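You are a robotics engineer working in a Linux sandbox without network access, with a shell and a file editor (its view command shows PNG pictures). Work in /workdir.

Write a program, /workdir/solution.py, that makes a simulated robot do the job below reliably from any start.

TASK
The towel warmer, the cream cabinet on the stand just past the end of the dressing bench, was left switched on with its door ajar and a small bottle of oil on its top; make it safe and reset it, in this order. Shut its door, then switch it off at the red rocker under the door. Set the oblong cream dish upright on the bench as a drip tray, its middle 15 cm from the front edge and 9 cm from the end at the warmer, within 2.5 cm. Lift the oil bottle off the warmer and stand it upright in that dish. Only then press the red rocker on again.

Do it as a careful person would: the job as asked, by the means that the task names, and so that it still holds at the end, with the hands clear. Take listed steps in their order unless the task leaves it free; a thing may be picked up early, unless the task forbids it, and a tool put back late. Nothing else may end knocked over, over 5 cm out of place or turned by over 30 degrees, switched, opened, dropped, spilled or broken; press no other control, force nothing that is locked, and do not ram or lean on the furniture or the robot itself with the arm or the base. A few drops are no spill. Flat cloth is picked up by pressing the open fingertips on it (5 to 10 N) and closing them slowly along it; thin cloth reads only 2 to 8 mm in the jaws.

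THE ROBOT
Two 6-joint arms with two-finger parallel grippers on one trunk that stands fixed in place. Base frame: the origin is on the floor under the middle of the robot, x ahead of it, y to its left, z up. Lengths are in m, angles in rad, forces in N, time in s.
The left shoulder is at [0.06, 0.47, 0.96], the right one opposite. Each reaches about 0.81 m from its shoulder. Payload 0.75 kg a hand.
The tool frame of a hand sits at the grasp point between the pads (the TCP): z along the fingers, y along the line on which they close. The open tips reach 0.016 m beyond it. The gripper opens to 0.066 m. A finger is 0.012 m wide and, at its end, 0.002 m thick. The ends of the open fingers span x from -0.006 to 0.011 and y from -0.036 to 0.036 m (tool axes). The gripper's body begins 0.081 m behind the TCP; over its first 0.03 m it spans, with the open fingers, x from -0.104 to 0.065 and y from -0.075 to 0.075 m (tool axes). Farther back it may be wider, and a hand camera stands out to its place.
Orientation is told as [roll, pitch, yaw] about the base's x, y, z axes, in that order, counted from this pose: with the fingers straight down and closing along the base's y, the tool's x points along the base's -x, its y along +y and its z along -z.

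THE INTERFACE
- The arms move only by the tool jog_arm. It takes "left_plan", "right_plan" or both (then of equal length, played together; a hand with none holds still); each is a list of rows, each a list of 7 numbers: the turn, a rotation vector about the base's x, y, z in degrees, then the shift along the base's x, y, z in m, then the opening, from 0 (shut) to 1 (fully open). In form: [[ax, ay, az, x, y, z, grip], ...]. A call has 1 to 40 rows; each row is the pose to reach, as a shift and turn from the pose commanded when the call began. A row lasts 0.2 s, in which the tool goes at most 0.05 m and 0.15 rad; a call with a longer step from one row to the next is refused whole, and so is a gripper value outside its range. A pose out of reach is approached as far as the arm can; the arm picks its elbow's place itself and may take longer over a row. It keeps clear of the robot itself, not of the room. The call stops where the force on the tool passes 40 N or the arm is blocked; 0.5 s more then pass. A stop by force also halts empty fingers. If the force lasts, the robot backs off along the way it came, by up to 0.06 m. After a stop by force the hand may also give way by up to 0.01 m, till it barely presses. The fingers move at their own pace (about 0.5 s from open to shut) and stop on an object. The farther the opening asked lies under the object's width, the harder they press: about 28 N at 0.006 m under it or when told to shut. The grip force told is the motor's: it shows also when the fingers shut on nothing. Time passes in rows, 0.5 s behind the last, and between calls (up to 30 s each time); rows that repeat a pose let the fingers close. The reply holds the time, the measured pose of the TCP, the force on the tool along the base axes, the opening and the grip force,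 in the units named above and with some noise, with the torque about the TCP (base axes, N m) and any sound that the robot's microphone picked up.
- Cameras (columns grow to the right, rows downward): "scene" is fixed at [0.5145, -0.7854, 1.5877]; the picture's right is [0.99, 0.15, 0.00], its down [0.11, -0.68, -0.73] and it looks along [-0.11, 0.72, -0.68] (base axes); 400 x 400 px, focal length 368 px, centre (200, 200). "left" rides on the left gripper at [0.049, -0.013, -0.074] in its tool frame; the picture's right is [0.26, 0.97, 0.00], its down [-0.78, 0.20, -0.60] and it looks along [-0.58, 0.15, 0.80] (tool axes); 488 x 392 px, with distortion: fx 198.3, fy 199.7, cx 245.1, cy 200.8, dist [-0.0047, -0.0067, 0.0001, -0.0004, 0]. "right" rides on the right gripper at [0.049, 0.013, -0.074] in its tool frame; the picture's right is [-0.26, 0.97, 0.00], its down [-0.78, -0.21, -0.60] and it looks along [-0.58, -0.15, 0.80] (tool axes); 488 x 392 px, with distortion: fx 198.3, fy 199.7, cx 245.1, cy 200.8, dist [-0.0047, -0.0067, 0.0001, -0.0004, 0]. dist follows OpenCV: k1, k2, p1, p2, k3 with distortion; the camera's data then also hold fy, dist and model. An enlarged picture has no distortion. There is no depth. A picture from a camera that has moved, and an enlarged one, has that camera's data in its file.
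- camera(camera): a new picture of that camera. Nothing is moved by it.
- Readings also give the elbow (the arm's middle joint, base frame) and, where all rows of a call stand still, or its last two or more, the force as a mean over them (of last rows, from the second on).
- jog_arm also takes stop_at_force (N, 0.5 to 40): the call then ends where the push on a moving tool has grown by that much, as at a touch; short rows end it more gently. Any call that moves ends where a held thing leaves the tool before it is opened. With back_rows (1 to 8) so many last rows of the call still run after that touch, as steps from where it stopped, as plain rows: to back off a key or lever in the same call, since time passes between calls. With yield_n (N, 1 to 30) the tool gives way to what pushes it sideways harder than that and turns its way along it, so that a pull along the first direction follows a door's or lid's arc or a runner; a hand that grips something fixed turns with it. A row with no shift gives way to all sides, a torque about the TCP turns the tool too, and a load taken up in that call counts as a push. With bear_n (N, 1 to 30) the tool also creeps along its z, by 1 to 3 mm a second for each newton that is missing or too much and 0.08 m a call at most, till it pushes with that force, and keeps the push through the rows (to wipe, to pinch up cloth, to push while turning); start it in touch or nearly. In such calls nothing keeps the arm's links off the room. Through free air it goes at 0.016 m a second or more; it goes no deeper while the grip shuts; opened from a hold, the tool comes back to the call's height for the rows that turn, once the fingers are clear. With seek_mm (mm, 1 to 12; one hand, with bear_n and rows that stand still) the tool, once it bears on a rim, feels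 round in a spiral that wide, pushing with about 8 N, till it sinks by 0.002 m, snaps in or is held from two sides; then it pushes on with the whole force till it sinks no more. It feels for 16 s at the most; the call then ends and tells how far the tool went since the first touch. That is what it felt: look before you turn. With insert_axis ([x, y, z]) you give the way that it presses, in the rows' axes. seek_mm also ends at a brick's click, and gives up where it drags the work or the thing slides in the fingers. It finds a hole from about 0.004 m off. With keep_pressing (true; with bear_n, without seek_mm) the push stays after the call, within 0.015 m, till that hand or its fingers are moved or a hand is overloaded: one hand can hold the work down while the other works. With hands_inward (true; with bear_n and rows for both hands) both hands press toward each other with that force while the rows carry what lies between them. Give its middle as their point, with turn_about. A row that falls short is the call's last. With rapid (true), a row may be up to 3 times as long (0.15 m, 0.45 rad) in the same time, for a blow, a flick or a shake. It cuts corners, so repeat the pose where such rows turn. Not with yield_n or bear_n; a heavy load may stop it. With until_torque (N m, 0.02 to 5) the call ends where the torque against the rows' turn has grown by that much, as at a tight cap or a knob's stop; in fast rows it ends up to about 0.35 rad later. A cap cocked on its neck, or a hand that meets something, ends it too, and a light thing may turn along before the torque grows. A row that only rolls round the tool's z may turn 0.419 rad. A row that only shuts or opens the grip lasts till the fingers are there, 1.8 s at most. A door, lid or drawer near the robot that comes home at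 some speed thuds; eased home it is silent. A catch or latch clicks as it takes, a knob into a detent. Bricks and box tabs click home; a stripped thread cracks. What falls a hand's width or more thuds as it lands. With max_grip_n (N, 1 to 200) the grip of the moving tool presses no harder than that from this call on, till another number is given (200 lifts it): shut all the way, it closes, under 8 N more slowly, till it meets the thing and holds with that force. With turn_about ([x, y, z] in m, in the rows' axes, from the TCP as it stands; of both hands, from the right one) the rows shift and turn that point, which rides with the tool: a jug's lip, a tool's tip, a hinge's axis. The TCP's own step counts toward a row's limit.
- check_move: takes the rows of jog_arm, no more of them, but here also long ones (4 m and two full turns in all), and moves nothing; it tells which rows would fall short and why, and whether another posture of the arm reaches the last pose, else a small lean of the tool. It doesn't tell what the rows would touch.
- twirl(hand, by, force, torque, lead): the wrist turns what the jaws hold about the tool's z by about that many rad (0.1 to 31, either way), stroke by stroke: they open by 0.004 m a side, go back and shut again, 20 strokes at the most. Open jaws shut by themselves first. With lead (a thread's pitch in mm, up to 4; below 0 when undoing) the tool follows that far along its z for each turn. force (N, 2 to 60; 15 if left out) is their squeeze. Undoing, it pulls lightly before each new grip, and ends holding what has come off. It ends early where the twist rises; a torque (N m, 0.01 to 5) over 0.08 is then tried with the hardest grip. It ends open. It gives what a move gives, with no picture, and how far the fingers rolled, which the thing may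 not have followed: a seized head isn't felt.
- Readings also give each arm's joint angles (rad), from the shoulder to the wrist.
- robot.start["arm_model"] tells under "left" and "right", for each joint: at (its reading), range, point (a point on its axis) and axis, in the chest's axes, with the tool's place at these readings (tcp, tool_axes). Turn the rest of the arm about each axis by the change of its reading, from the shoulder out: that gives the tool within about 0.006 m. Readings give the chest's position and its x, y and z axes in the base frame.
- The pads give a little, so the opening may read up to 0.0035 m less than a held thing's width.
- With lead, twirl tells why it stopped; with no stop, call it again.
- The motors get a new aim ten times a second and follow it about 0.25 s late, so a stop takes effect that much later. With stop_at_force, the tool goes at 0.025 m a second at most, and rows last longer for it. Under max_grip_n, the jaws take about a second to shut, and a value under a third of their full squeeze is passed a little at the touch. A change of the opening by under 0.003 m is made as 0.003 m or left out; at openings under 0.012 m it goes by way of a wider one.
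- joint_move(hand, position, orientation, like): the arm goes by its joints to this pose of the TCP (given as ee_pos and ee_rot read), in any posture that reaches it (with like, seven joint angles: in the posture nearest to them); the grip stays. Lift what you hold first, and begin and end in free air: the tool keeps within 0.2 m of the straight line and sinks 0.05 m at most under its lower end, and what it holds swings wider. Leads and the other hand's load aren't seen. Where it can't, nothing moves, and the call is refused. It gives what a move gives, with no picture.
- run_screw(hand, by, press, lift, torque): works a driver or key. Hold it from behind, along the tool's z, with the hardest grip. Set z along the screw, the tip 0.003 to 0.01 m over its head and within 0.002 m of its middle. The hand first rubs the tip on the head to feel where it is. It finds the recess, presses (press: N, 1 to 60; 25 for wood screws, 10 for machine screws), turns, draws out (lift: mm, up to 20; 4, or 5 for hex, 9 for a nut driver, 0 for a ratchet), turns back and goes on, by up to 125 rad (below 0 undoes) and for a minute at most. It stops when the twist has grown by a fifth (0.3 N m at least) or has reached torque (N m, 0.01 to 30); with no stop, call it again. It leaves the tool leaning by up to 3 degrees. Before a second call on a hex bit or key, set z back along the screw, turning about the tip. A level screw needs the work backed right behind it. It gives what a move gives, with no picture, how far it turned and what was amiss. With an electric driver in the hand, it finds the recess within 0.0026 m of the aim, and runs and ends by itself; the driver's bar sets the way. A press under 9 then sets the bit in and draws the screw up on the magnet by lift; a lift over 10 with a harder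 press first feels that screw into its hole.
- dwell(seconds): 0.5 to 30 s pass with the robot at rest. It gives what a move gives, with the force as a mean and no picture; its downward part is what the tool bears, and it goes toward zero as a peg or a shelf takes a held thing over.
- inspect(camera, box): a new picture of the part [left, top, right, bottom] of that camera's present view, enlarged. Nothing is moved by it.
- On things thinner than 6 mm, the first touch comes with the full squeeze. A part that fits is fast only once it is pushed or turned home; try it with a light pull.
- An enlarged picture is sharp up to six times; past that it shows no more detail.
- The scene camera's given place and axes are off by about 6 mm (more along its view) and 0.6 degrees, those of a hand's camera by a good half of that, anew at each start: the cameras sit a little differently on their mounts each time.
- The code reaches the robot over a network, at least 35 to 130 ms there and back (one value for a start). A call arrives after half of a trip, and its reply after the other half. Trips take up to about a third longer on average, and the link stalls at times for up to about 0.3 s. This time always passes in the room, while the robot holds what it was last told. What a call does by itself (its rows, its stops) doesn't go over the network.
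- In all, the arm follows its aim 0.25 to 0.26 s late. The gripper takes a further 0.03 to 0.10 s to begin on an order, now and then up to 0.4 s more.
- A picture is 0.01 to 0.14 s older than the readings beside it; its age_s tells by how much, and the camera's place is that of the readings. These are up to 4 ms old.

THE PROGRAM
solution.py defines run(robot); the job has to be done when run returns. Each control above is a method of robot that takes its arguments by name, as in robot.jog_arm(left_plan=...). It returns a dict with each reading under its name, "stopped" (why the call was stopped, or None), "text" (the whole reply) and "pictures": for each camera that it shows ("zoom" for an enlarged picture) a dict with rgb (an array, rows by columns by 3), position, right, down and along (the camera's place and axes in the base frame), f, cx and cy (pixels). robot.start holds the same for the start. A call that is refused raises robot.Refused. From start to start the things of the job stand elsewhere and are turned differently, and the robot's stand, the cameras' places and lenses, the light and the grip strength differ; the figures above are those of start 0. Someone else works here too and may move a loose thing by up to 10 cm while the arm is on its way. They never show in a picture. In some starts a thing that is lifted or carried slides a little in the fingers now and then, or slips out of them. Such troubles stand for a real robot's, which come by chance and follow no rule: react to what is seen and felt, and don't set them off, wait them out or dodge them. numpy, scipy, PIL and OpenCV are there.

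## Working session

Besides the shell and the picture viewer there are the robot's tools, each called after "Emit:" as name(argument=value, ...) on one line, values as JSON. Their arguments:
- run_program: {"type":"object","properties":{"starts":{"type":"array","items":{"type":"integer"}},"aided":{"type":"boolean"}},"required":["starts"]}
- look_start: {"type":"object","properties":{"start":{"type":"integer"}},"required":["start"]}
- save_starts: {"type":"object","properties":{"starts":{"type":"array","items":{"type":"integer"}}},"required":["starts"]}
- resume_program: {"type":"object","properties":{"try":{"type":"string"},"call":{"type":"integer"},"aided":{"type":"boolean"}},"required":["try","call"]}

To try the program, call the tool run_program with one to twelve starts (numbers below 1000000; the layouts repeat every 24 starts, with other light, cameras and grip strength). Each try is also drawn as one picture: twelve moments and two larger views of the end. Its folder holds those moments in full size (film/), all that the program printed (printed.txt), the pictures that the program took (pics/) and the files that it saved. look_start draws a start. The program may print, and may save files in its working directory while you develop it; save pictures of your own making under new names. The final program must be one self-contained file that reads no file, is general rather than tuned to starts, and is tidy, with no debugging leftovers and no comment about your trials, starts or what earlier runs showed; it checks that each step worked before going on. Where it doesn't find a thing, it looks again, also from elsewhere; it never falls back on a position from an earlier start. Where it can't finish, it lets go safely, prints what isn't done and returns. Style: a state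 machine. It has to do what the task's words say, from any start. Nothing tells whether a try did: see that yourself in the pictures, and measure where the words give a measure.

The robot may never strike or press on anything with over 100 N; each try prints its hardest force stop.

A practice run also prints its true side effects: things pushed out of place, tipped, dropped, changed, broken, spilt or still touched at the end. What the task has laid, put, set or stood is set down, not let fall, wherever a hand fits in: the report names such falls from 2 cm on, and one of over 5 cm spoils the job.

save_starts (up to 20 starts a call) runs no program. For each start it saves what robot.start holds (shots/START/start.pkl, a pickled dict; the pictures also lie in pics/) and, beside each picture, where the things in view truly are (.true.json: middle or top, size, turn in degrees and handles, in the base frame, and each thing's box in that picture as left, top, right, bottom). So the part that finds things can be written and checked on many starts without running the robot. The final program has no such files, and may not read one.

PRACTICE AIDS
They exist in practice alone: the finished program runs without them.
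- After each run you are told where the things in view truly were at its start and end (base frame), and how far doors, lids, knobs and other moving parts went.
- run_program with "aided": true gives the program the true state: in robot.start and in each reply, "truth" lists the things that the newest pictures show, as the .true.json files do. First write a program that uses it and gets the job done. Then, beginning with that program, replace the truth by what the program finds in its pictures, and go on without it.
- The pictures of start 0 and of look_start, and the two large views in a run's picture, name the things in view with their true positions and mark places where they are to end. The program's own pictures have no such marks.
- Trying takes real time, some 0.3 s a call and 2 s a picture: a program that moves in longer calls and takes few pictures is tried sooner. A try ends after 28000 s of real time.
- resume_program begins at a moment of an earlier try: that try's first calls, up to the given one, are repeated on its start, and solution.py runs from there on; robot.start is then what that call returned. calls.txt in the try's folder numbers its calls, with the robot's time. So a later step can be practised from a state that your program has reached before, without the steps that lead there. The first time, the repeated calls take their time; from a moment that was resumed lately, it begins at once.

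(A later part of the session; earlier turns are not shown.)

```bash
cd /workdir && cat src/d_arm.py src/d_errand.py
```

```text
# ------------------------------------------------------------------ the arms

TOOL_DOWN = np.diag([-1.0, 1.0, -1.0])
TUCKED = np.array([0.24, 0.0, 0.2])
FIRM = 25.0  # newtons as read, of which about half is the joints' friction


def attitude(yaw, tilt, bank=0.0):
    """Tool axes with the fingers pointing along yaw and tilt below level, banked about that heading."""
    return spin(yaw) @ turn(bank * EX) @ turn((np.pi / 2 + tilt) * EY)


def in_sight(distance):
    """The point in tool axes that the hand camera sees best at this distance, clear of the fingers."""
    return np.array([0.049 - 0.17 * distance, 0.0, 0.985 * distance - 0.074])


def finger_wire(view):
    """The outline of the two open fingers, in tool axes."""
    wire = Wire(view)
    outer, near, far = np.array([[0.0078, 0.0359, 0.0158], [0.0078, 0.0329, 0.0158], [-0.0016, 0.0329, 0.0158]])
    edges = ((outer + [0.0048, 0.0087, -0.022], outer, EY, 12), (near, far, UP, 8),
             (far, far + [-0.0105, 0.0028, -0.03], -EY, 12))
    for mirror, (begin, end, outward, count) in itertools.product(([1, -1, 1], [1, 1, 1]), edges):
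        points = begin + np.linspace(1 / 7, 6 / 7, count)[:, None] * (end - begin)
        wire.add("finger", points * mirror, unit(end - begin) * mirror, outward * mirror, DARK)
    return wire


def hide_fingers(view, width):
    """Leaves the fingers, that far apart, out of a picture whose camera is given in tool axes."""
    sections = ((0.016, -0.002, 0.008, 0.003), (-0.025, -0.016, 0.017, 0.02), (-0.04, -0.021, 0.02, 0.04),
                (-0.065, -0.03, 0.02, 0.045))
    for side, pair in itertools.product((-1, 1), zip(sections, sections[1:])):
        view.hide([(x, side * (width / 2 + y), z) for z, *xs, thick in pair for x in xs for y in (0, thick)])
    return view


def straight_lines(view):
    """The rays to both ends of each long straight edge in a picture, and its weight."""
    grey = view.tones[..., 0]
    grey = np.clip(255 + 400 * (grey - np.percentile(grey, 98)), 0, 255).astype(np.uint8)
    found = cv2.createLineSegmentDetector().detect(grey)[0]
    ends = np.empty((0, 2, 2)) if found is None else found.reshape(-1, 2, 2)
    length = np.linalg.norm(ends[:, 0] - ends[:, 1], axis=1)
    keep = length > 14
    if keep.any():
        keep &= view.shows(ends.mean(1))
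    return view.rays(ends[keep]), np.minimum(length[keep], 80) / 40


class Arm:
    """One arm, moved by true poses of its tool.

    The joints' readings are off by fixed amounts, which are found from the room's level and
    upright edges in the hand camera. The commands lead the joints by their friction and sag.
    Joints are counted as waist, lean of the upper arm, bend of the elbow, roll, pitch, twist.
    """

    DOUBT = np.array([0.015, 0.008, 0.008, 0.045, 0.015, 0.04])
    SLACK = np.array([[0.003, 0.009, 0.005, 0.006, 0.001, 0.005], [-0.003, -0.011, -0.013, -0.006, -0.009, -0.005]])
    SAG = np.array([[0, -0.031, 0, 0, 0, 0], [0, -0.082, 0, 0, 0, 0]])

    def __init__(self, robot, side, rest):
        self.robot, self.side, self.rest = robot, side, rest
        model, chest = robot.start["arm_model"][side], np.array(robot.start["chest position"])
        chain = np.array([model["point"][k] for k in (1, 3, 5)] + [model["tcp"]]) + chest
        self.shoulder, self.links = chain[0], np.linalg.norm(np.diff(chain, axis=0), axis=1)
        mirror = np.sign(model["axis"][0][2])
        crank = np.arctan2(*(chain[1] - chain[0])[[0, 2]]) - model["at"][1]
        self.signs, self.zero = np.array([mirror, 1, 1, mirror, 1, mirror]), np.array([0, crank, -crank, 0, 0, 0])
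        self.offsets, self.slack, self.falling = np.zeros(6), self.SLACK.copy(), np.zeros(6, int)
        self.opening, self.aim, self.lines, self.room = 1.0, None, [], np.eye(3)
        self._note(robot.start)
        self.hand = spin(-self.bearing(self.pose[0])) @ self.pose[1]
        view = self._on_tool(robot.start["pictures"][side])
        fit = Fit(lambda change: finger_wire(view.nudged(change)), np.zeros(6), [0.004] * 2 + [0.006] * 4,
                  (30, 20, 12, 8, 4, 3), 0.04)
        self.nudge = fit.values * (fit.support() > 0.6)
        self.mount = hide_fingers(view.nudged(self.nudge), self.width)
        self.lines.append((self.joints, *straight_lines(self.mount)))

    # ---- kinematics

    def forward(self, joints):
        """TCP and tool axes at these joints; several sets of joints may be stacked."""
        joints = np.asarray(joints, float)[..., None]
        upper = turn(joints[..., 0, :] * UP) @ turn(joints[..., 1, :] * EY)
        fore = upper @ turn(joints[..., 2, :] * EY)
        tool = fore @ turn(joints[..., 3, :] * UP) @ turn(joints[..., 4, :] * EY) @ turn(joints[..., 5, :] * UP)
        return self.shoulder + sum(size * axes[..., 2] for size, axes in zip(self.links, (upper, fore, tool))), tool

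    def inverse(self, pos, axes):
        wrist = pos - self.links[2] * axes[:, 2] - self.shoulder
        upper, fore, far = self.links[0], self.links[1], np.linalg.norm(wrist)
        out = np.hypot(*wrist[:2])
        waist = np.arctan2(wrist[1], wrist[0])
        lean = np.arctan2(out, wrist[2]) - np.arccos(min((far ** 2 + upper ** 2 - fore ** 2) / (2 * far * upper), 1.0))
        slope = np.arctan2(out - upper * np.sin(lean), wrist[2] - upper * np.cos(lean))
        hand = (spin(waist) @ turn(slope * EY)).T @ axes
        roll = np.arctan(hand[1, 2] / hand[0, 2]) if np.hypot(hand[0, 2], hand[1, 2]) > 1e-6 else 0.0
        hand = spin(-roll) @ hand
        return np.array([waist, lean, slope - lean, roll, np.arctan2(hand[0, 2], hand[2, 2]),
                         np.arctan2(hand[1, 0], hand[1, 1])])

    def reaches(self, pos, axes):
        return np.linalg.norm(pos - self.links[2] * axes[:, 2] - self.shoulder) < 0.98 * self.links[:2].sum()

    def bearing(self, pos):
        return np.arctan2(pos[1] - self.shoulder[1], pos[0] - self.shoulder[0])

    def facing(self, pos, tilt, twist=0.0):
        """Tool axes that point straight out from the shoulder at pos, tilt below level."""
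        return attitude(self.bearing(pos), tilt) @ spin(twist)

    def bringing(self, point, target, tilt, twist=0.0):
        """The pose facing out that brings a point in tool axes to target."""
        pos = target
        for _ in range(6):
            pos = target - self.facing(pos, tilt, twist) @ point
        return pos, self.facing(pos, tilt, twist)

    @property
    def pose(self):
        return self.forward(self.joints + self.offsets)

    # ---- seeing

    def _on_tool(self, picture):
        view = View(picture)
        pos, axes = self.forward(self.joints)
        return view.posed((view.pos - pos) @ axes, axes.T @ view.axes)

    def _in_room(self, view):
        pos, axes = self.pose
        return view.posed(pos + axes @ view.pos, axes @ view.axes)

    def look(self, learn=False):
        """A picture from the hand camera at its true pose; with learn, it also refines the joints' offsets."""
        picture = self.robot.camera(camera=self.side)["pictures"][self.side]
        view = hide_fingers(self._on_tool(picture).nudged(self.nudge), self.width)
        if learn:
            self.lines.append((self.joints, *straight_lines(view)))
            self.calibrate()
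        return self._in_room(view)

    def zoom(self, point, radius):
        """An enlarged picture of what lies within radius of a point."""
        view = self._in_room(self.mount)
        middle, half = view.project(point), radius * view.scale(point)
        box = np.clip([middle - half, middle + half], 0, view.rgb.shape[1::-1]).astype(int)
        picture = self.robot.inspect(camera=self.side, box=box.ravel().tolist())["pictures"]["zoom"]
        return self._in_room(hide_fingers(self._on_tool(picture).nudged(self.nudge), self.width))

    def _slants(self, offsets):
        """By what angle each line seen so far misses each of the room's three directions."""
        slants = []
        for joints, rays, _ in self.lines:
            axes = self.room.T @ self.forward(joints + offsets)[1]
            normal, middle = (unit(v) @ np.swapaxes(axes, -1, -2) for v in (cross(rays[:, 0], rays[:, 1]), rays.sum(1)))
            slants.append(normal / np.sqrt(1.02 - middle ** 2))
        return np.concatenate(slants, -2)

    def calibrate(self):
        weights = np.concatenate([weight for _, _, weight in self.lines])
        trials = np.vstack([self.offsets, np.random.default_rng(0).normal(size=(1500, 6)) * 1.3 * self.DOUBT])
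        agreement = np.exp(-0.5 * (np.abs(self._slants(trials)).min(-1) / 0.02) ** 2) @ weights
        offsets = trials[(agreement - 0.2 * ((trials / self.DOUBT) ** 2).sum(1)).argmax()]
        for width in (0.03, 0.02, 0.015, 0.01, 0.01):
            slants = self._slants(offsets + np.vstack([np.zeros(6), 1e-3 * np.diag(self.DOUBT)]))
            slants = slants[:, np.arange(len(weights)), np.abs(slants[0]).argmin(1)]
            slopes = 1e3 * (slants[1:] - slants[0])
            weighted = slopes * weights / (1 + (slants[0] / width) ** 2) ** 2 / 0.02 ** 2
            step = np.linalg.solve(weighted @ slopes.T + np.eye(6), weighted @ slants[0] + offsets / self.DOUBT)
            offsets = offsets - step * self.DOUBT
        self.offsets = offsets

    # ---- moving

    def _note(self, reply):
        self.joints = np.delete(reply[self.side + "_joint angles"], 2) * self.signs + self.zero
        self.width, self.force = reply[self.side + "_width"], np.array(reply[self.side + "_wrist_force"])
        self.stopped, self.clicked = reply["stopped"], "click" in reply["text"]
        self.meant = self.joints.copy()
        if self.stopped:
            self.aim = None

    def _lead(self, joints):
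        """The command that brings the joints' readings from where they were last meant to these."""
        moves = np.abs(joints - self.meant) > 0.0008
        self.falling = np.where(moves, joints < self.meant, self.falling)
        self.meant = np.where(moves, joints, self.meant)
        out = self.links[0] * np.sin(joints[1]) + self.links[1] * np.sin(joints[1] + joints[2])
        return self.meant + (self.slack + out * self.SAG)[self.falling, np.arange(6)]

    def _finish(self, reply, learn):
        meant = self.meant
        self._note(reply)
        if learn and not self.stopped:
            self.slack[self.falling, np.arange(6)] += np.clip(meant - self.joints, -0.015, 0.015)
            self.slack = np.clip(self.slack, self.SLACK - 0.025, self.SLACK + 0.025)

    def _swing(self, joints):
        self.aim = self._lead(joints)
        pos, axes = self.forward(self.aim)
        like = np.insert((self.aim - self.zero) * self.signs, 2, 0.0)
        angles = Rotation.from_matrix(axes @ TOOL_DOWN).as_euler("xyz")
        return self.robot.joint_move(hand=self.side, position=pos.tolist(), orientation=angles.tolist(),
                                     like=like.tolist())

    def _check(self):
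        if self.stopped:
            raise Trouble(f"the {self.side} arm was {self.stopped}")

    def _rejoin(self):
        """After a stop the commanded pose is unknown; this sets it to where the arm stands."""
        if self.aim is None:
            self._finish(self._swing(self.joints), False)

    def _line(self, pos, axes, pace):
        """Joint commands along a straight line; the hand's attitude changes evenly as seen from the waist."""
        self._rejoin()
        start, first = self.pose[0], self.hand
        self.hand = spin(-self.bearing(pos)) @ axes
        swing = rotvec(self.hand @ first.T)
        count = 1 + int(max(np.linalg.norm(pos - start) / pace, np.linalg.norm(swing) / 0.08))
        for share in np.arange(1, count + 1) / count:
            point = start + share * (pos - start)
            yield point, self.inverse(point, spin(self.bearing(point)) @ turn(share * swing) @ first) - self.offsets

    def _play(self, aims, learn):
        """Plays joint commands as rows of jog_arm, split where a step would be too long."""
        pos, axes = self.forward(self.aim)
        rows = []
        for aim in aims:
            (here, there), (was, will) = self.forward([self.aim, aim])
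            count = 1 + int(max(np.linalg.norm(there - here) / 0.04, np.linalg.norm(rotvec(will @ was.T)) / 0.12))
            for point, frame in zip(*self.forward(np.linspace(self.aim, aim, count + 1)[1:])):
                rows.append([*np.degrees(rotvec(frame @ axes.T)).tolist(), *(point - pos).tolist(), self.opening])
            self.aim = aim
        self._finish(self.robot.jog_arm(**{self.side + "_plan": rows}), learn)

    def glide(self, pos, axes, pace=0.015, learn=True):
        """Goes in a straight line by pace metres a row."""
        path = [joints for _, joints in self._line(pos, axes, pace)]
        for first in range(0, len(path), 30):
            self._play([self._lead(joints) for joints in path[first:first + 30]], learn)
            self._check()

    def settle(self, pos, axes, pace=0.015, within=0.003):
        """Glides to a pose and makes up for what is left."""
        self.glide(pos, axes, pace)
        if np.linalg.norm(self.pose[0] - pos) > within:
            self.glide(pos, axes, pace)

    def feel(self, pos, axes, pace, give):
        """Creeps toward a pose till a click, a firm push or till it hangs back by give; tells whether one came."""
        way = unit(pos - self.pose[0])
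        for point, aim in [(point, self._lead(joints)) for point, joints in self._line(pos, axes, pace)]:
            self._play([aim], False)
            if self.clicked or self.stopped or (point - self.pose[0]) @ way > give or -self.force @ way > FIRM:
                return True
        return False

    def back_off(self, distance):
        """Draws the hand back along its fingers."""
        pos, axes = self.pose
        self.glide(pos - distance * axes[:, 2], spin(self.bearing(pos)) @ self.hand, 0.01, learn=False)

    def tuck(self, bearing):
        """Draws the hand in and up without turning the waist, then turns to a bearing."""
        def tucked(angle):
            return self.shoulder + spin(angle) @ TUCKED, attitude(angle, np.pi / 2)

        if self.joints[4] < 0 and abs(self.joints[3]) > 0.2:
            # A wrist that is bent upward can pass through straight only with the hand in the arm's plane.
            pos, axes = self.pose
            pos = pos - 0.05 * axes[:, 2]
            self.glide(pos, self.facing(pos, np.arcsin(-axes[2, 2])))
        pos, axes = tucked(self.bearing(self.pose[0]))
        if np.linalg.norm(self.pose[0] - pos) > 0.02:
            self.glide(pos, axes, 0.03)
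        if abs(self.bearing(pos) - bearing) > 0.03:
            self.hand = attitude(0.0, np.pi / 2)
            self._finish(self._swing(self.inverse(*tucked(bearing)) - self.offsets), True)
            self._check()

    def park(self):
        self.tuck(self.rest)

    def reach_out(self, pos, axes):
        """Goes to a pose from anywhere, by way of the tucked posture."""
        self.tuck(self.bearing(pos))
        self.glide(pos, axes, 0.025)

    def grip(self, opening, rows=1):
        """Opens or shuts the fingers evenly over some rows, with the tool at rest."""
        self._rejoin()
        plan = [[0.0] * 6 + [float(share)] for share in np.linspace(self.opening, opening, rows + 1)[1:]]
        self.opening = opening
        self._note(self.robot.jog_arm(**{self.side + "_plan": plan + plan[-1:] * 2}))


# ------------------------------------------------------------------ moving things

class Errand:
    """One arm taking a loose thing to another place, with its fingers tilted that far below level.

    A subclass tells how its thing is found (find, fit), looked at (viewpoint) and held (grasp,
    carrying). Places are those of the middle of the thing's foot.
    """

    GAPS = (0.05, 0.024, 0.0)
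    LIFT = 0.02
    name = opening = widths = None

    def __init__(self, arm, tilt):
        self.arm, self.tilt, self.hold, self.trail = arm, tilt, None, []

    def sight(self, guess, span=0.13):
        """Looks for the thing near guess, from several sides if need be; None if it is not there."""
        for farther, aside in ((0.0, 0.0), (0.05, 0.0), (0.05, 0.06), (0.05, -0.06)):
            self.arm.glide(*self.viewpoint(guess, farther, aside), pace=0.02)
            seen = self.find(self.arm.look(learn=True), guess, span)
            if seen:
                return seen
        return None

    def go_and_see(self, guess, span=0.13):
        self.arm.grip(1.0)
        self.arm.reach_out(*self.viewpoint(guess, 0.0, 0.0))
        return self.sight(guess, span)

    def follow(self, view, seen):
        """The standing thing in a new picture, if it is still about where it was seen."""
        again = self.fit(view, seen.pos, seen.axes, 0.01)
        if again.support < self.sure:
            again = self.find(view, seen.pos, 0.025)
        return again if again and np.linalg.norm(again.pos - seen.pos) < 0.02 else None

    def approach(self, seen):
        """Brings the open fingers round the thing, looking anew at each stage; None if it has gone."""
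        for gap in self.GAPS:
            for _ in range(4):
                pos, axes = self.grasp(seen)
                self.arm.glide(pos - gap * axes[:, 2], axes, 0.006 + 0.2 * gap)
                seen = self.follow(self.arm.look(), seen)
                if seen is None:
                    return None
                pos, axes = self.grasp(seen)
                miss = np.linalg.norm(pos - gap * axes[:, 2] - self.arm.pose[0])
                if miss < 0.004 + 0.1 * gap:
                    break
            else:
                return None
        return seen

    def pick(self, seen):
        """Takes the thing and lifts it a little."""
        for _ in range(4):
            self.arm.grip(self.opening)
            there = self.approach(seen)
            if there:
                break
            self.arm.back_off(0.04)
            self.arm.grip(1.0)
            seen = self.sight(seen.pos)
            if seen is None:
                raise Trouble(f"the {self.name} is not where it was")
        else:
            raise Trouble(f"the hand did not get round the {self.name}")
        pos, axes = self.arm.pose
        self.arm.grip(0.0, 7)
        self.hold, self.trail = (axes.T @ (there.pos - pos), axes.T @ there.axes), []
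        self.check_grip()
        self.carry(there.pos + self.LIFT * UP, 0.005)
        self.measure_hold()

    def check_grip(self):
        if not self.widths[0] < self.arm.width < self.widths[1]:
            self.hold = None
            raise Trouble(f"the {self.name} is not in the fingers")

    def held(self):
        pos, axes = self.arm.pose
        return pos + axes @ self.hold[0], axes @ self.hold[1]

    def measure_hold(self):
        """Finds how the thing sits in the fingers now."""
        view, (tcp, tool), (pos, axes) = self.close_look(), self.arm.pose, self.held()
        fits = []
        for swing in turn(np.outer([0.0, 0.15, -0.15, 0.3, -0.3], tool[:, 1])):
            fits.append(self.fit(view, tcp + swing @ (pos - tcp), swing @ axes, 0.1))
            if fits[0].support > self.sure:
                break
        best = max(fits, key=lambda seen: seen.support)
        if best.support > 0.5:
            self.hold = tool.T @ (best.pos - tcp), tool.T @ best.axes

    def close_look(self):
        return self.arm.look()

    def carry(self, foot, pace=0.015):
        self.trail.append(foot)
        self.arm.settle(*self.carrying(foot), pace)
        self.check_grip()

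    def touch_down(self, foot):
        """Lowers the thing by feel from just above its place."""
        self.arm.glide(*self.carrying(foot + 0.012 * UP), 0.005)
        self.measure_hold()
        if not self.arm.feel(*self.carrying(foot - 0.025 * UP), 0.002, 0.0045):
            raise Trouble(f"nothing bears the {self.name}")

    def let_go(self):
        self.arm.grip(self.opening, 8)
        self.hold = None
        self.arm.back_off(0.07)

    def lower(self, foot):
        self.touch_down(foot)
        self.let_go()

    def put_back(self):
        """Returns a held thing along the way it came."""
        self.check_grip()
        for foot in self.trail[-2::-1]:
            self.arm.glide(*self.carrying(foot))
        self.lower(self.trail[0] - self.LIFT * UP)


class DishErrand(Errand):
    """The dish is pinched by its long wall on the right, the hand banked to that wall's flare."""

    name, opening, widths, sure = "dish", 0.45, (0.0015, 0.01), 0.6
    find = staticmethod(find_dish)

    def __init__(self, arm, yaw):
        super().__init__(arm, None)
        self.yaw = yaw

    @staticmethod
    def fit(view, pos, axes, lean):
        return fit_dish(view, pos, axes, [0.008, 0.008, 0.004, lean, lean, 0.1])

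    def viewpoint(self, foot, farther, aside):
        return self.arm.bringing(in_sight(0.22 + farther) + aside * EY, foot, np.radians(58))

    def pinch(self, foot, yaw):
        """The steepest pinch within reach."""
        wall = foot + spin(yaw) @ [0.0, 0.0035 - DISH_HALF[1], DISH_HEIGHT - 0.008]
        for tilt in np.radians(np.arange(68, 33, -2)):
            axes = attitude(yaw, min(tilt, self.tilt or tilt), np.radians(17))
            if self.arm.reaches(wall + 0.04 * UP, axes):
                return wall - axes @ [0.003, 0.0, 0.009], axes
        raise Trouble("the dish is out of reach")

    def grasp(self, seen):
        return self.pinch(seen.pos, self.yaw + (seen.yaw - self.yaw + np.pi / 2) % np.pi - np.pi / 2)

    def carrying(self, foot):
        half_turns = round((np.arctan2(*self.held()[1][1::-1, 0]) - self.yaw) / np.pi)
        axes = spin(self.yaw + np.pi * half_turns) @ self.hold[1].T
        return foot - axes @ self.hold[0], axes

    def bound_for(self, goal):
        """Keeps the pinch flat enough for the goal to be in reach."""
        self.tilt = np.arcsin(-self.pinch(goal, self.yaw)[1][2, 2] / np.cos(np.radians(17)))


class BottleErrand(Errand):
    """The bottle is held by its cap."""

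    name, opening, widths, sure = "bottle", 1.0, (0.012, 0.03), 0.72
    PADS = np.array([0.002, 0.0, 0.002])
    find = staticmethod(find_bottle)

    @staticmethod
    def fit(view, pos, axes, lean):
        return fit_bottle(view, pos, axes, [0.005, 0.005, 0.005, lean, lean])

    def close_look(self):
        foot, axes = self.held()
        return self.arm.zoom(foot + 0.045 * axes[:, 2], 0.055)

    def look_past(self):
        """A picture with the held bottle left out."""
        view, (foot, axes) = self.arm.look(), self.held()
        view.hide(bottle_wire(view, foot, axes[:, 2]).points)
        return view

    def viewpoint(self, foot, farther, aside):
        return self.arm.bringing(in_sight(0.19 + farther) + aside * EY, foot + 0.045 * UP, self.tilt)

    def grasp(self, seen):
        return self.arm.bringing(self.PADS, seen.pos + CAP_MIDDLE * UP, self.tilt)

    def carrying(self, foot):
        x, y, z = self.hold[1][:, 2]
        tilt = np.clip(np.arcsin(-z), max(self.tilt - 0.25, 0.05), self.tilt + 0.25)
        return self.arm.bringing(self.hold[0], foot, tilt, np.arctan2(y, -x))
```

```bash
cd /workdir && cat src/e_job.py src/z_log.py
```

```text
# ------------------------------------------------------------------ the job

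# Places in the bench's frame and in the warmer's. Only the left arm reaches the warmer's top and
# only the right one the dish, so the bottle changes hands standing on the warmer's stand.
DISH_PLACE = (0.15, -0.09, BENCH_TOP)
ROCKER, LAMP = (0.012, -0.358, 0.834), (0.006, 0.0355, 0.0)
HANDOVER = (-0.055, -0.52, STAND_TOP)
WAY_DOWN = ((-0.085, -0.49, WARMER_TOP + 0.02), (-0.08, -0.53, 0.98), (-0.08, -0.53, 0.85))
OVER_RIM = BENCH_TOP + DISH_HEIGHT + 0.016
FINGERTIP = np.array([-0.0016, 0.0, 0.0158])
PRESS_TILT, FETCH_TILT = np.radians([27, 13])
STEPS = ("shut the door", "switch off", "set the dish", "stand the bottle", "switch on")


def apart(a, b):
    return np.linalg.norm((a - b)[:2])


class Job:
    """The states of the job. Each returns the name of the next one or raises Trouble."""

    def __init__(self, robot):
        self.robot = robot
        self.left, self.right = Arm(robot, "left", 0.0), Arm(robot, "right", -1.1)
        self.room = self.dish = self.bottle = self.errand = None
        self.done = set()

    def scene(self):
        """The fixed camera's whole view at twice its size, with the arms out of the way."""
        self.left.park()
        self.right.park()
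        plain = self.robot.camera(camera="scene")["pictures"]["scene"]
        height, width = (size // 2 for size in plain["rgb"].shape[:2])
        tiles = []
        for top, left in itertools.product((0, height), (0, width)):
            zoom = self.robot.inspect(camera="scene", box=[left, top, left + width, top + height])["pictures"]["zoom"]
            small = cv2.resize(zoom["rgb"], (width, height), interpolation=cv2.INTER_AREA)
            gain = np.median((plain["rgb"][top:top + height, left:left + width] + 1.0) / (small + 1.0), axis=(0, 1))
            tiles.append({**zoom, "rgb": zoom["rgb"] * gain})
        rgb = np.vstack([np.hstack([tile["rgb"] for tile in row]) for row in (tiles[:2], tiles[2:])])
        view = View({**tiles[0], "rgb": np.clip(rgb, 0, 255).astype(np.uint8)})
        return view.nudged(self.room.nudge) if self.room else view

    def survey(self):
        room = Room(self.scene())
        if not room.found:
            self.left.rest, self.right.rest = self.left.rest - 0.15, self.right.rest + 0.7
            raise Trouble("the warmer and the bench are not made out")
        self.room = room
        for arm in (self.left, self.right):
            arm.room = spin(room.corner[2])
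            arm.calibrate()
        return "shut the door"

    # ---- the door and the rocker

    def shut_door(self):
        arm, room = self.left, self.room

        def on_door(angle, out):
            return arm.bringing(0.016 * UP, place(room.warmer - [0, 0, angle], (-out, -0.17, 1.07)), np.radians(35))

        arm.grip(0.0)
        arm.reach_out(*on_door(room.door, 0.05))
        arm.look(learn=True)
        arm.glide(*on_door(room.door, 0.02), pace=0.008, learn=False)
        arm.feel(*on_door(0.0, -0.04), pace=0.005, give=0.014)
        arm.back_off(0.04)
        angle = room.door_angle(self.scene())
        if angle is None or angle > 0.025:
            room.door = room.door if angle is None else angle
            raise Trouble("the door does not show shut")
        self.done.add("shut the door")
        return "switch off"

    def at_rocker(self, face, offset):
        """The pose with the fingertips that far from the rocker's face, in the warmer's axes.

        Their edge is square to the front, which keeps the knuckles off the overhanging door, and the
        hand is banked away from the door's handle.
        """
        yaw = self.room.warmer[2]
        axes = attitude(yaw, PRESS_TILT, np.radians(-25))
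        return face + spin(yaw) @ offset - axes @ FINGERTIP, axes

    def sight_rocker(self):
        arm, warmer = self.left, self.room.warmer
        guess = place(warmer, ROCKER)
        arm.reach_out(*arm.bringing(FINGERTIP, guess + spin(warmer[2]) @ (-0.08, 0.0, 0.04), PRESS_TILT))
        arm.look(learn=True)
        for offset in ((-0.075, 0.012, 0.05), (-0.1, 0.04, 0.06), (-0.1, -0.015, 0.07)):
            arm.glide(*self.at_rocker(guess, offset))
            face = find_rocker(arm.look(learn=True), guess, spin(warmer[2])[:, 0])
            if face is not None:
                face = fit_rocker(arm.zoom(face, 0.035), face, warmer[2])
            if face is not None:
                return face
        raise Trouble("the rocker is not found")

    def switch(self, on):
        """Presses the rocker, its left half for on and its right half for off, till the lamp agrees."""
        arm, yaw = self.left, self.room.warmer[2]
        arm.grip(0.0)
        face = self.sight_rocker()
        for shift in (0.0, 0.002, -0.002, 0.004, None):
            aside = (0.0058 + (shift or 0.0)) * (1 if on else -1)
            arm.glide(*self.at_rocker(face, (-0.055, 0.012, 0.043)))
            arm.settle(*self.at_rocker(face, (-0.04, 0.008, 0.036)), pace=0.008)
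            face = fit_rocker(arm.zoom(face, 0.03), face, yaw)
            lit = None if face is None else lamp_lit(arm.look(), face + spin(yaw) @ LAMP)
            print("rocker", face, lit)
            if lit is on:
                return
            if lit is None or shift is None:
                raise Trouble("the lamp does not show the warmer " + ("on" if on else "off"))
            for gap in (0.022, 0.009):
                arm.glide(*self.at_rocker(face, (-gap, aside, 0.003)), pace=0.006)
            arm.feel(*self.at_rocker(face, (0.016, aside, 0.003)), pace=0.0015, give=0.006)
            print("tip", arm.pose[0] + arm.pose[1] @ FINGERTIP - face)
            arm.glide(*self.at_rocker(face, (-0.03, aside, 0.003)), pace=0.008, learn=False)

    def switch_off(self):
        self.switch(False)
        self.done.add("switch off")
        return "take stock"

    def switch_on(self):
        self.switch(True)
        self.done.add("switch on")
        return None

    # ---- the dish and the bottle

    def right_tilt(self, *feet):
        """The steepest tilt at which the right hand reaches the bottle at all these places, or None."""
        for tilt in np.radians(np.arange(54, 33, -2)):
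            if all(self.right.reaches(*self.right.bringing(np.zeros(3), np.array([*foot[:2], BENCH_TOP + 0.12]), tilt))
                   for foot in feet):
                return tilt
        return None

    def locate_dish(self, view):
        corner = self.room.corner
        dish = find_dish(view, place(corner, (0.17, -0.25, 0.0)), (0.17, 0.25))
        for spot in (DISH_PLACE, (0.15, -0.25, BENCH_TOP), (0.15, -0.42, BENCH_TOP)):
            dish = dish or DishErrand(self.right, corner[2]).go_and_see(place(corner, spot))
        if dish is None:
            raise Trouble("the dish is not found")
        return dish

    def locate_bottle(self, view):
        warmer, corner = self.room.warmer, self.room.corner
        in_dish, on_stand = np.array([*self.dish.pos[:2], BENCH_TOP + DISH_FLOOR]), place(warmer, HANDOVER)
        on_top = place(warmer, (0.15, -0.2, WARMER_TOP))
        bottle = None
        for foot, span in ((in_dish, 0.04), (on_top, (0.16, 0.22)), (on_stand + 0.06 * EX, (0.12, 0.1)),
                           (place(corner, (0.12, -0.12, BENCH_TOP)), 0.12)):
            bottle = bottle or find_bottle(view, foot, span)
        for arm, foot, tilt in ((self.right, in_dish, 0.75), (self.right, on_stand, 0.7),
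                                (self.left, place(warmer, (0.06, -0.3, WARMER_TOP)), FETCH_TILT)):
            if bottle is None:
                bottle = BottleErrand(arm, tilt).go_and_see(foot)
                arm.park()
        if bottle is None:
            raise Trouble("the bottle is not found standing")
        return bottle

    def take_stock(self):
        """Looks where the dish and the bottle stand, and chooses the next step from that."""
        self.done -= {"set the dish", "stand the bottle"}
        view, goal = self.scene(), place(self.room.corner, DISH_PLACE)
        self.dish = self.locate_dish(view)
        self.bottle = self.locate_bottle(view)
        inside = (np.abs((self.bottle.pos - self.dish.pos) @ self.dish.axes) < [0.04, 0.025, 0.03]).all()
        print("stock", self.dish.pos, self.dish.pos - goal, self.dish.support, self.bottle.pos, self.bottle.support, self.bottle.tilt)
        if apart(self.dish.pos, goal) > (0.02 if inside else 0.014):
            return "empty the dish" if inside else "set the dish"
        self.done.add("set the dish")
        if inside and self.bottle.tilt < 0.08:
            self.done.add("stand the bottle")
            return "switch on"
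        near = self.bottle.pos[2] < 1.0 and self.right_tilt(self.bottle.pos, goal)
        return "stand the bottle" if near else "fetch the bottle"

    def start(self, errand, guess):
        """Begins an errand; returns its thing as the hand camera sees it."""
        self.errand = errand
        seen = errand.go_and_see(guess)
        if seen is None:
            raise Trouble(f"the hand camera does not find the {errand.name}")
        return seen

    def set_dish(self):
        errand = DishErrand(self.right, self.room.corner[2])
        dish = self.start(errand, self.dish.pos)
        # What the two cameras differ by at the dish, they also differ by at its goal.
        differ = dish.pos - self.dish.pos if apart(dish.pos, self.dish.pos) < 0.02 else np.zeros(3)
        goal = place(self.room.corner, DISH_PLACE) + differ * [1, 1, 0]
        goal[2] = dish.pos[2]
        errand.bound_for(goal)
        errand.pick(dish)
        errand.carry(goal + errand.LIFT * UP, 0.01)
        errand.measure_hold()
        errand.lower(goal)
        return "take stock"

    def fetch_bottle(self):
        errand, warmer = BottleErrand(self.left, FETCH_TILT), self.room.warmer
        errand.pick(self.start(errand, self.bottle.pos))
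        for spot in WAY_DOWN:
            if spot[2] < errand.trail[0][2] + 0.05:
                errand.carry(place(warmer, spot))
                errand.measure_hold()
        errand.carry(place(warmer, HANDOVER) + 0.025 * UP, 0.01)
        errand.lower(place(warmer, HANDOVER))
        return "take stock"

    def lift_over_dish(self, target):
        """Takes the bottle with the right hand and lifts it higher than the dish's rim."""
        errand = BottleErrand(self.right, self.right_tilt(self.bottle.pos, target))
        errand.pick(self.start(errand, self.bottle.pos))
        errand.carry(np.array([*errand.trail[0][:2], OVER_RIM]))
        return errand

    def stand_bottle(self):
        """The bottle stands upright only midway between two of the dish's ribs, so that is checked at touch."""
        errand, dish = self.lift_over_dish(self.dish.pos), self.dish
        beside = dish.pos + spin(self.right.bearing(dish.pos)) @ [-0.04, 0.07, 0.0]
        errand.carry(np.array([*beside[:2], OVER_RIM]))
        errand.measure_hold()
        dish = find_dish(errand.look_past(), dish.pos, 0.03)
        if dish is None or apart(dish.pos, self.dish.pos) > 0.022:
            raise Trouble("the dish is not at its place")
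        errand.carry(np.array([*dish.pos[:2], OVER_RIM]), 0.01)
        errand.measure_hold()
        dish = self.dish_under(errand, dish)[0]
        target = dish.pos + DISH_FLOOR * UP
        for _ in range(4):
            errand.touch_down(target)
            errand.measure_hold()
            dish, miss = self.dish_under(errand, dish)
            print("touch", errand.held()[0], dish.pos, dish.support, miss)
            if abs(miss[0]) < 0.002 and abs(miss[1]) < 0.008:
                break
            target = errand.held()[0] - dish.axes @ miss
        errand.let_go()
        return "take stock"

    @staticmethod
    def dish_under(errand, dish):
        """The dish seen past the held bottle, and how far off its middle the bottle's foot shows, in its axes."""
        view = errand.look_past()
        again = DishErrand.fit(view, dish.pos, dish.axes, 0.01)
        if again.support < 0.35 or apart(again.pos, dish.pos) > 0.008:
            raise Trouble("the dish has moved")
        middle = again.pos + DISH_FLOOR * UP
        return again, (view.on_plane(view.project(errand.held()[0]), middle, UP) - middle) @ again.axes

    def empty_dish(self):
        stand = place(self.room.warmer, HANDOVER)
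        errand = self.lift_over_dish(stand)
        errand.carry(np.array([*stand[:2], OVER_RIM]))
        errand.lower(stand)
        return "take stock"

    def clear_hands(self):
        """Sets down whatever is held and draws both arms back."""
        errand, self.errand = self.errand, None
        try:
            if errand and errand.hold:
                errand.put_back()
        except (Trouble, self.robot.Refused) as trouble:
            print(f"putting the {errand.name} back: {trouble}")
            if errand.hold:
                self.errand = errand
                return
        for arm in (self.left, self.right):
            try:
                arm.park()
            except (Trouble, self.robot.Refused) as trouble:
                print(f"drawing back: {trouble}")


def run(robot):
    job = Job(robot)
    # Each state with its action, the state that follows trouble, and how often it may be entered.
    states = {
        "survey": (job.survey, "survey", 3),
        "shut the door": (job.shut_door, "shut the door", 3),
        "switch off": (job.switch_off, "switch off", 3),
        "take stock": (job.take_stock, "take stock", 20),
        "set the dish": (job.set_dish, "take stock", 6),
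        "fetch the bottle": (job.fetch_bottle, "take stock", 4),
        "stand the bottle": (job.stand_bottle, "take stock", 5),
        "empty the dish": (job.empty_dish, "take stock", 3),
        "switch on": (job.switch_on, "switch on", 3),
    }
    state, entered, troubles = "survey", collections.Counter(), 0
    while state and entered[state] < states[state][2] and troubles < 3:
        action, after_trouble, _ = states[state]
        entered[state] += 1
        try:
            state, troubles = action(), 0
        except (Trouble, robot.Refused) as trouble:
            print(f"{state}: {trouble}")
            job.clear_hands()
            state, troubles = after_trouble, troubles + 1
    job.clear_hands()
    missing = [step for step in STEPS if step not in job.done]
    print("not done: " + ", ".join(missing) if missing else "done")


import pickle, sys, traceback
LOG=[];ZLOG=[];_out=open('log.txt','w')
def _w(*a): _print(*a,file=_out,flush=True)
_print=print
def print(*a):
    _w('##',*a)
    if len(a)==1: _print(*a)
def _wrap(name):
    f=getattr(Arm,name)
    def g(self,*a,**k):
        try: return f(self,*a,**k)
        finally:
            p,R=self.pose
            extra=''
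            if name in('glide','feel'): extra=f'err={np.round((p-a[0])*1e3,1)} rot={np.degrees(np.linalg.norm(rotvec(R@a[1].T))):.1f}'
            if name=='_play' and sys._getframe(1).f_code.co_name=='feel': extra=f"lag={np.round((p-sys._getframe(1).f_locals['point'])*1e3,1)}"
            if name!='_play' or extra:
                r=self.last
                _w(f"[{N[0]}] t={r['time_s']} {self.side[0]} {name} p={np.round(p,4)} {extra} w={self.width} F={r[self.side+'_wrist_force']}",self.stopped or '',*[l for l in r['text'].split('\n') if 'heard' in l])
    setattr(Arm,name,g)
_note=Arm._note
def _n(self,r): self.last=r;_note(self,r)
Arm._note=_n
for _k in('glide','feel','grip','_play'): _wrap(_k)
def _wl(name):
    f=getattr(Arm,name)
    def g(self,*a,**k):
        v=f(self,*a,**k)
        (LOG if name=='look' else ZLOG).append((N[0],self.side,v.pos,v.axes,self.width,self.pose,self.offsets))
        if k.get('learn'): _w(f'[{N[0]}] {name} {self.side} off={np.degrees(self.offsets).round(1)}')
        return v
    setattr(Arm,name,g)
_wl('look');_wl('zoom')
def _we(name):
    f=getattr(Errand,name)
    def g(self,*a,**k):
        h=self.hold;r=f(self,*a,**k)
        if name=='measure_hold':
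            _w(f'[{N[0]}] hold {self.name} d={np.round((self.hold[0]-h[0])*1e3,1)} turn={np.degrees(rotvec(self.hold[1]@h[1].T)).round(1)} up={self.held()[1][:,2].round(3)} foot={self.held()[0].round(4)}','KEPT' if self.hold is h else '', SUP[-1])
        else: _w(f'[{N[0]}] {name} {self.name}',r and (r.pos.round(4),round(float(r.yaw),3),round(float(r.support),2),round(float(np.degrees(r.tilt)),1)))
        return r
    setattr(Errand,name,g)
for _k in('sight','follow','measure_hold'): _we(_k)
SUP=[];_si=Seen.__init__
def _s(self,*a): _si(self,*a);SUP.append(round(float(self.support),2))
Seen.__init__=_s
def _wj(name):
    f=getattr(Job,name)
    def g(self): _w('=====',name);return f(self)
    setattr(Job,name,g)
for _k in('survey','shut_door','switch_off','switch_on','take_stock','set_dish','fetch_bottle','stand_bottle','empty_dish','clear_hands'): _wj(_k)
N=[0];T={}
class _R:
    def __init__(s,r): s._r=r;s.start=r.start;s.Refused=r.Refused
    def __getattr__(s,k):
        f=getattr(s._r,k)
        def g(**kw):
            N[0]+=1;r=f(**kw)
            for t in r.get('truth',[]):
                if t['name'] in('soap dish','oil dropper bottle','lid','towel warmer switch'):
                    v=(t.get('centre'),t.get('tilt',t.get('now')))
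                    if T.get(t['name'])!=v: T[t['name']]=v;_w('      truth',t['name'][-6:],*v)
            return r
        return g
_run=run
def run(robot):
    np.set_printoptions(suppress=True,linewidth=200,precision=4)
    try: _run(_R(robot))
    except Exception: _print('EXC',traceback.format_exc().strip().split('\n')[-1][:200]);_w(traceback.format_exc())
    pickle.dump(LOG,open('log.pkl','wb'));pickle.dump(ZLOG,open('zlog.pkl','wb'))
```

```bash
cd /workdir && cat dev.py t_q5.py t_q9.py t_r1.py util.py; ls runs shots | head -120
```

```text
import glob
from util import *
def load(*names):
    g={}
    exec(compile('\n'.join(open(f'/workdir/src/{n}.py').read() for n in names),'src','exec'),g)
    return g
def draw(m,fit=None,img=None,scale=1):
    view,P,T,S,U=m
    im=(view.rgb if img is None else img).copy()
    if scale!=1 and img is None: im=cv2.resize(im,None,fx=scale,fy=scale,interpolation=cv2.INTER_CUBIC)
    px=(view.project(P)+0.5)*scale-0.5
    for k,(p,u) in enumerate(zip(px,U)):
        if u and np.abs(p).max()<5000:
            col=(0,255,0) if fit is None or fit.hits[k] else (255,0,0)
            cv2.circle(im,(int(p[0]*16),int(p[1]*16)),20,col,-1,cv2.LINE_AA,4)
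    return im
def sheet(ims,cols,out='v/a.png',scale=1):
    ims=[cv2.resize(i,None,fx=scale,fy=scale,interpolation=cv2.INTER_AREA) for i in ims]
    h=max(i.shape[0] for i in ims);w=max(i.shape[1] for i in ims)
    M=np.zeros((h*((len(ims)+cols-1)//cols),w*cols,3),np.uint8)
    for k,i in enumerate(ims): M[k//cols*h:k//cols*h+i.shape[0],k%cols*w:k%cols*w+i.shape[1]]=i
    Image.fromarray(M).save(out)
def mosaic2(d,first=1):
    c=mosaic(d,first);base=loadpic(d+'/pics/000_scene.png')['rgb'].astype(np.float32)
    im=c['rgb'].astype(np.float32)
    for r in (0,1):
        for k in (0,1):
            t=im[r*400:r*400+400,k*400:k*400+400];b=base[r*200:r*200+200,k*200:k*200+200]
            t*=np.median((b+1)/(cv2.resize(t,(200,200),interpolation=cv2.INTER_AREA)+1),axis=(0,1))
    c['rgb']=np.clip(im,0,255).astype(np.uint8);return c
def dw(fit,scale=1,img=None):
    w=fit.wire;return draw((w.view,w.points,0,0,fit.seen),fit,img,scale)
def crop(fit,size=300,pad=1.35):
    w=fit.wire;px=w.view.project(w.points[w.usable]);c=(px.min(0)+px.max(0))/2;h=max(np.ptp(px,axis=0).max()*pad/2,8);k=size/2/h
    im=cv2.warpAffine(w.view.rgb,np.array([[k,0,size/2-k*c[0]],[0,k,size/2-k*c[1]]]),(size,size),flags=cv2.INTER_CUBIC)
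    for p,u,hit in zip((w.view.project(w.points)-c)*k+size/2,fit.seen,fit.hits):
        if u: cv2.circle(im,(int(p[0]*16),int(p[1]*16)),20,(0,255,0) if hit else (255,0,0),-1,cv2.LINE_AA,4)
    return im
def bundle(g,model,D0,SD,views,starts,spread,faint=.012,its=5,reaches=(12,8,5,4,3)):
    names=list(D0);D=dict(D0);C=[np.array(s,float) for s in starts];spread=np.array(spread);m=len(spread);n=len(names);N=n+m*len(views)
    for it in range(its):
        fits=[g['Fit'](lambda c:model(v,c,D),C[k],spread,reaches if it<2 else (4,3),faint,starts[k]) for k,v in enumerate(views)];C=[f.values for f in fits]
        J=[];O=[];W=[]
        for k,v in enumerate(views):
            w=model(v,C[k],D);px,nr=w.view.normals(w.points,w.tangents);off,con=g['find_edges'](w.view,px,nr,w.tones,max(7-2*it,3));j=np.zeros((len(px),N))
            for i,nm in enumerate(names):
                D2=dict(D);D2[nm]+=1e-6;w2=model(v,C[k],D2);j[:,i]=((w2.view.project(w2.points)-px)*nr).sum(1)*1e6
            for i in range(m):
                c=C[k].copy();c[i]+=1e-6;w2=model(v,c,D);j[:,n+m*k+i]=((w2.view.project(w2.points)-px)*nr).sum(1)*1e6
            J.append(j);O.append(off);W.append(w.usable&w.view.shows(px)&(con>faint))
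        J=np.vstack(J);O=np.concatenate(O);W=np.concatenate(W);miss=O
        sig=np.r_[np.broadcast_to(SD,n),np.tile(spread,len(views))];cur=np.r_[[D[a]-D0[a] for a in names],np.concatenate(C)-np.concatenate(starts)]
        for wd in (5,3,2,1.5,1,1,1):
            ww=W/(1+(miss/wd)**2)**2*.25
            st=np.linalg.solve((J.T*ww)@J+np.diag(1/sig**2),(J.T*ww)@O-cur/sig**2);miss=O-J@st
        for i,nm in enumerate(names): D[nm]+=st[i]
        C=[C[k]+st[n+m*k:n+m*k+m] for k in range(len(views))]
    print({k:round(float(v),4) for k,v in D.items()},[round(float(f.support()),2) for f in fits],np.median(abs(miss[W])))
    return D,np.array(C),fits
from t_r1 import *
import sys
def scenes(r):
    """mosaics of a run"""
    out=[]
    for f in sorted(glob.glob(f'runs/{r}/pics/*_scene.png'))[1:]:
        n=int(f[-13:-10]);plain=loadpic(f);tiles=[]
        for k,(top,left) in enumerate(((0,0),(0,200),(200,0),(200,200))):
            z=loadpic(f[:-13]+f'{n+1+k:03d}_zoom.png');small=cv2.resize(z['rgb'],(200,200),interpolation=cv2.INTER_AREA)
            gain=np.median((plain['rgb'][top:top+200,left:left+200]+1.)/(small+1.),axis=(0,1));tiles.append({**z,'rgb':z['rgb']*gain})
        rgb=np.vstack([np.hstack([t['rgb'] for t in row]) for row in(tiles[:2],tiles[2:])])
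        out.append((n,g['View']({**tiles[0],'rgb':np.clip(rgb,0,255).astype(np.uint8)})))
    room=g['Room'](out[0][1])
    return room,[(n,v.nudged(room.nudge)) for n,v in out]
def cands(view,foot,span):
    def upright(pose): return g['bottle_wire'](view,np.array([*pose[:2],foot[2]]),g['UP'])
    return sorted([g['fit_bottle'](view,np.array([*p[:2],foot[2]]),np.eye(3),[.015,.015,.006,.03,.03]) for p in g['search'](upright,foot[:2],span,.004,[0.],.25,8)],key=lambda s:-s.support)
def capinfo(view,b):
    cap,sh=(np.median(view.sample(view.project(b.pos+np.outer(l,b.axes[:,2])),view.tones),0) for l in(np.linspace(.071,.079,5),np.linspace(.049,.055,5)))
    return round(float(np.percentile(view.tones[...,0],85)-cap[0]),2),round(float((cap-sh)@[0,.6,-.8]),3)
if __name__=='__main__':
    ims=[]
    for r in ['015_start13','015_start2','015_start9','015_start6','013_start7','013_start19']:
        room,S=scenes(r);foot=g['place'](room.corner,(.15,-.09,.858));v=S[-1][1]
        c=cands(v,foot,.04)[0];print(r,c.pos,c.support,capinfo(v,c));ims.append(crop(c.fit,300))
    for n,side,f,v,w,pose,off in looks('015_start13'):
        if n>195 and side=='right':
            p,A=pose;t=v.posed((v.pos-p)@A,A.T@v.axes);g['hide_fingers'](t,w);v.masked=t.masked
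            c=cands(v,np.array([.502,-.181,.858]),.13)[0];print(n,c.pos,c.support,capinfo(v,c))
            if abs(c.pos[1]+.18)<.03: ims.append(crop(c.fit,300))
    sheet(ims,5)
from t_q5 import *
import time
ims=[]
for r,tt in zip(['015_start13','015_start2','015_start9','015_start6','013_start7','013_start19'],(10,0,13,8,9,13)):
    room,S=scenes(r);w=room.warmer
    for n,v in S[2:]:
        t=time.time();b=None
        for foot,span in((g['place'](room.corner,(.15,-.09,.858)),.04),(g['place'](w,(.15,-.2,1.14)),(.16,.22)),(g['place'](w,(.005,-.52,.8)),(.12,.1))):
            b=b or g['find_bottle'](v,foot,span)
        print(r,n,b and (b.pos,round(b.support,2),np.degrees(b.axes[:2,2]).round(1),capinfo(v,b)),'true end',tt,round(time.time()-t,1))
        if b and n>100: ims.append(crop(b.fit,300))
sheet(ims,6)
from dev import *
g=load('a_head','b_vision','c_things','c_loose','d_arm')
def looks(r):
    L=pickle.load(open(f'runs/{r}/log.pkl','rb'));out=[]
    fs={s:sorted(glob.glob(f'runs/{r}/pics/*_{s}.png'))[1:] for s in('left','right')}
    for n,side,pos,axes,w,pose,off in L:
        f=fs[side].pop(0);v=g['View'](loadpic(f)).posed(pos,axes);out.append((n,side,f,v,w,pose,off))
    return out
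if __name__=='__main__':
  ims=[]
  for r,ns in (('011_start7',(24,26,30,43,148,150,154,161)),('011_start19',(24,26,29,33,139,141,144,155))):
    L=[l for l in looks(r) if l[1]=='left'];print([l[0] for l in L])
    L=[l for l in L if l[0] in ns]
    for k in range(0,len(L),4):
      grp=L[k:k+4];guess=np.array([0.528,0.28 if '7' in r[-1] else 0.18,0.834])
      sights=[(l[3].pos,l[3].rays(g['find_rocker'](l[3],guess,.04))) for l in grp[:2]]
      R=g['meeting_point'](sights,guess);print(R,[s[1] for s in sights])
      for n,side,f,v,w,(p,A),off in grp:
        im=cv2.resize(v.rgb,None,fx=2.6,fy=2.6,interpolation=cv2.INTER_CUBIC)
        for P,c in ((R,(0,255,0)),(p+A@[-0.0016,0.003,0.0158],(0,255,255)),(p+A@[0.0078,0,0.0158],(255,255,0))):
            x=(v.project(P)+.5)*2.6;cv2.circle(im,tuple(x.astype(int)),3,c,-1)
        ims.append(im[270:600,494:900])
        print(n,'tip',(p+A@[-0.0016,0.003,0.0158]-R)*1e3,'cam',A.T@(v.pos-p))
  sheet(ims,4)
import json,pickle,numpy as np,cv2
from PIL import Image
np.set_printoptions(precision=4,suppress=True,linewidth=200)
def loadpic(png):
    c=json.load(open(png[:-4]+'.json'))
    c={k:(np.array(v) if isinstance(v,list) else v) for k,v in c.items()}
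    c['rgb']=np.array(Image.open(png).convert('RGB'))
    return c
def proj(c,P):
    P=np.atleast_2d(P)-c['position']
    x,y,z=P@c['right'],P@c['down'],P@c['along']
    x=x/z;y=y/z
    if 'dist' in c:
        k1,k2,p1,p2,k3=c['dist'];r2=x*x+y*y;s=1+k1*r2+k2*r2*r2
        x,y=x*s,y*s
    return np.c_[c['cx']+c['f']*x,c['cy']+c.get('fy',c['f'])*y]
def ray(c,uv):
    uv=np.atleast_2d(uv).astype(float)
    x=(uv[:,0]-c['cx'])/c['f'];y=(uv[:,1]-c['cy'])/c.get('fy',c['f'])
    return x[:,None]*c['right']+y[:,None]*c['down']+c['along']
def onz(c,uv,z):
    d=ray(c,uv);t=(z-c['position'][2])/d[:,2]
    return c['position']+t[:,None]*d
def truth(i,cam='scene'):
    return {x['name']:x for x in json.load(open(f'shots/{i}/pics/000_{cam}.true.json'))['things']}
def start(i): return pickle.load(open(f'shots/{i}/start.pkl','rb'))
import glob
def mosaic(d,first=1):
    fs=sorted(glob.glob(d+'/pics/*_zoom.png'))[first-1:first+3]
    ps=[loadpic(f) for f in fs]
    c=dict(ps[0]);c['rgb']=np.vstack([np.hstack([ps[0]['rgb'],ps[1]['rgb']]),np.hstack([ps[2]['rgb'],ps[3]['rgb']])])
    return c
def layout(i):
    t=truth(i%24);return np.array(t['towel warmer door']['pivot'][:2]),np.array(t['soap dish']['centre'])
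runs:
003_start13
004_start13
005_start13
006_start10
006_start12
006_start13
006_start18
006_start19
006_start2
006_start20
006_start27
006_start30
006_start35
006_start37
006_start7
007_start19
008_start19
008_start20
008_start27
008_start7
009_start19
010_start19
011_start19
011_start2
011_start7
012_start13
012_start19
012_start7
013_start13
013_start19
013_start2
013_start7
014_start13
014_start2
014_start6
014_start9
015_start13
015_start2
015_start6
015_start9
016_start13

shots:
0
1
10
11
12
13
14
15
16
17
18
19
2
20
21
22
23
24
25
26
27
28
29
3
30
31
32
33
34
35
36
37
38
39
4
5
6
7
8
9
```

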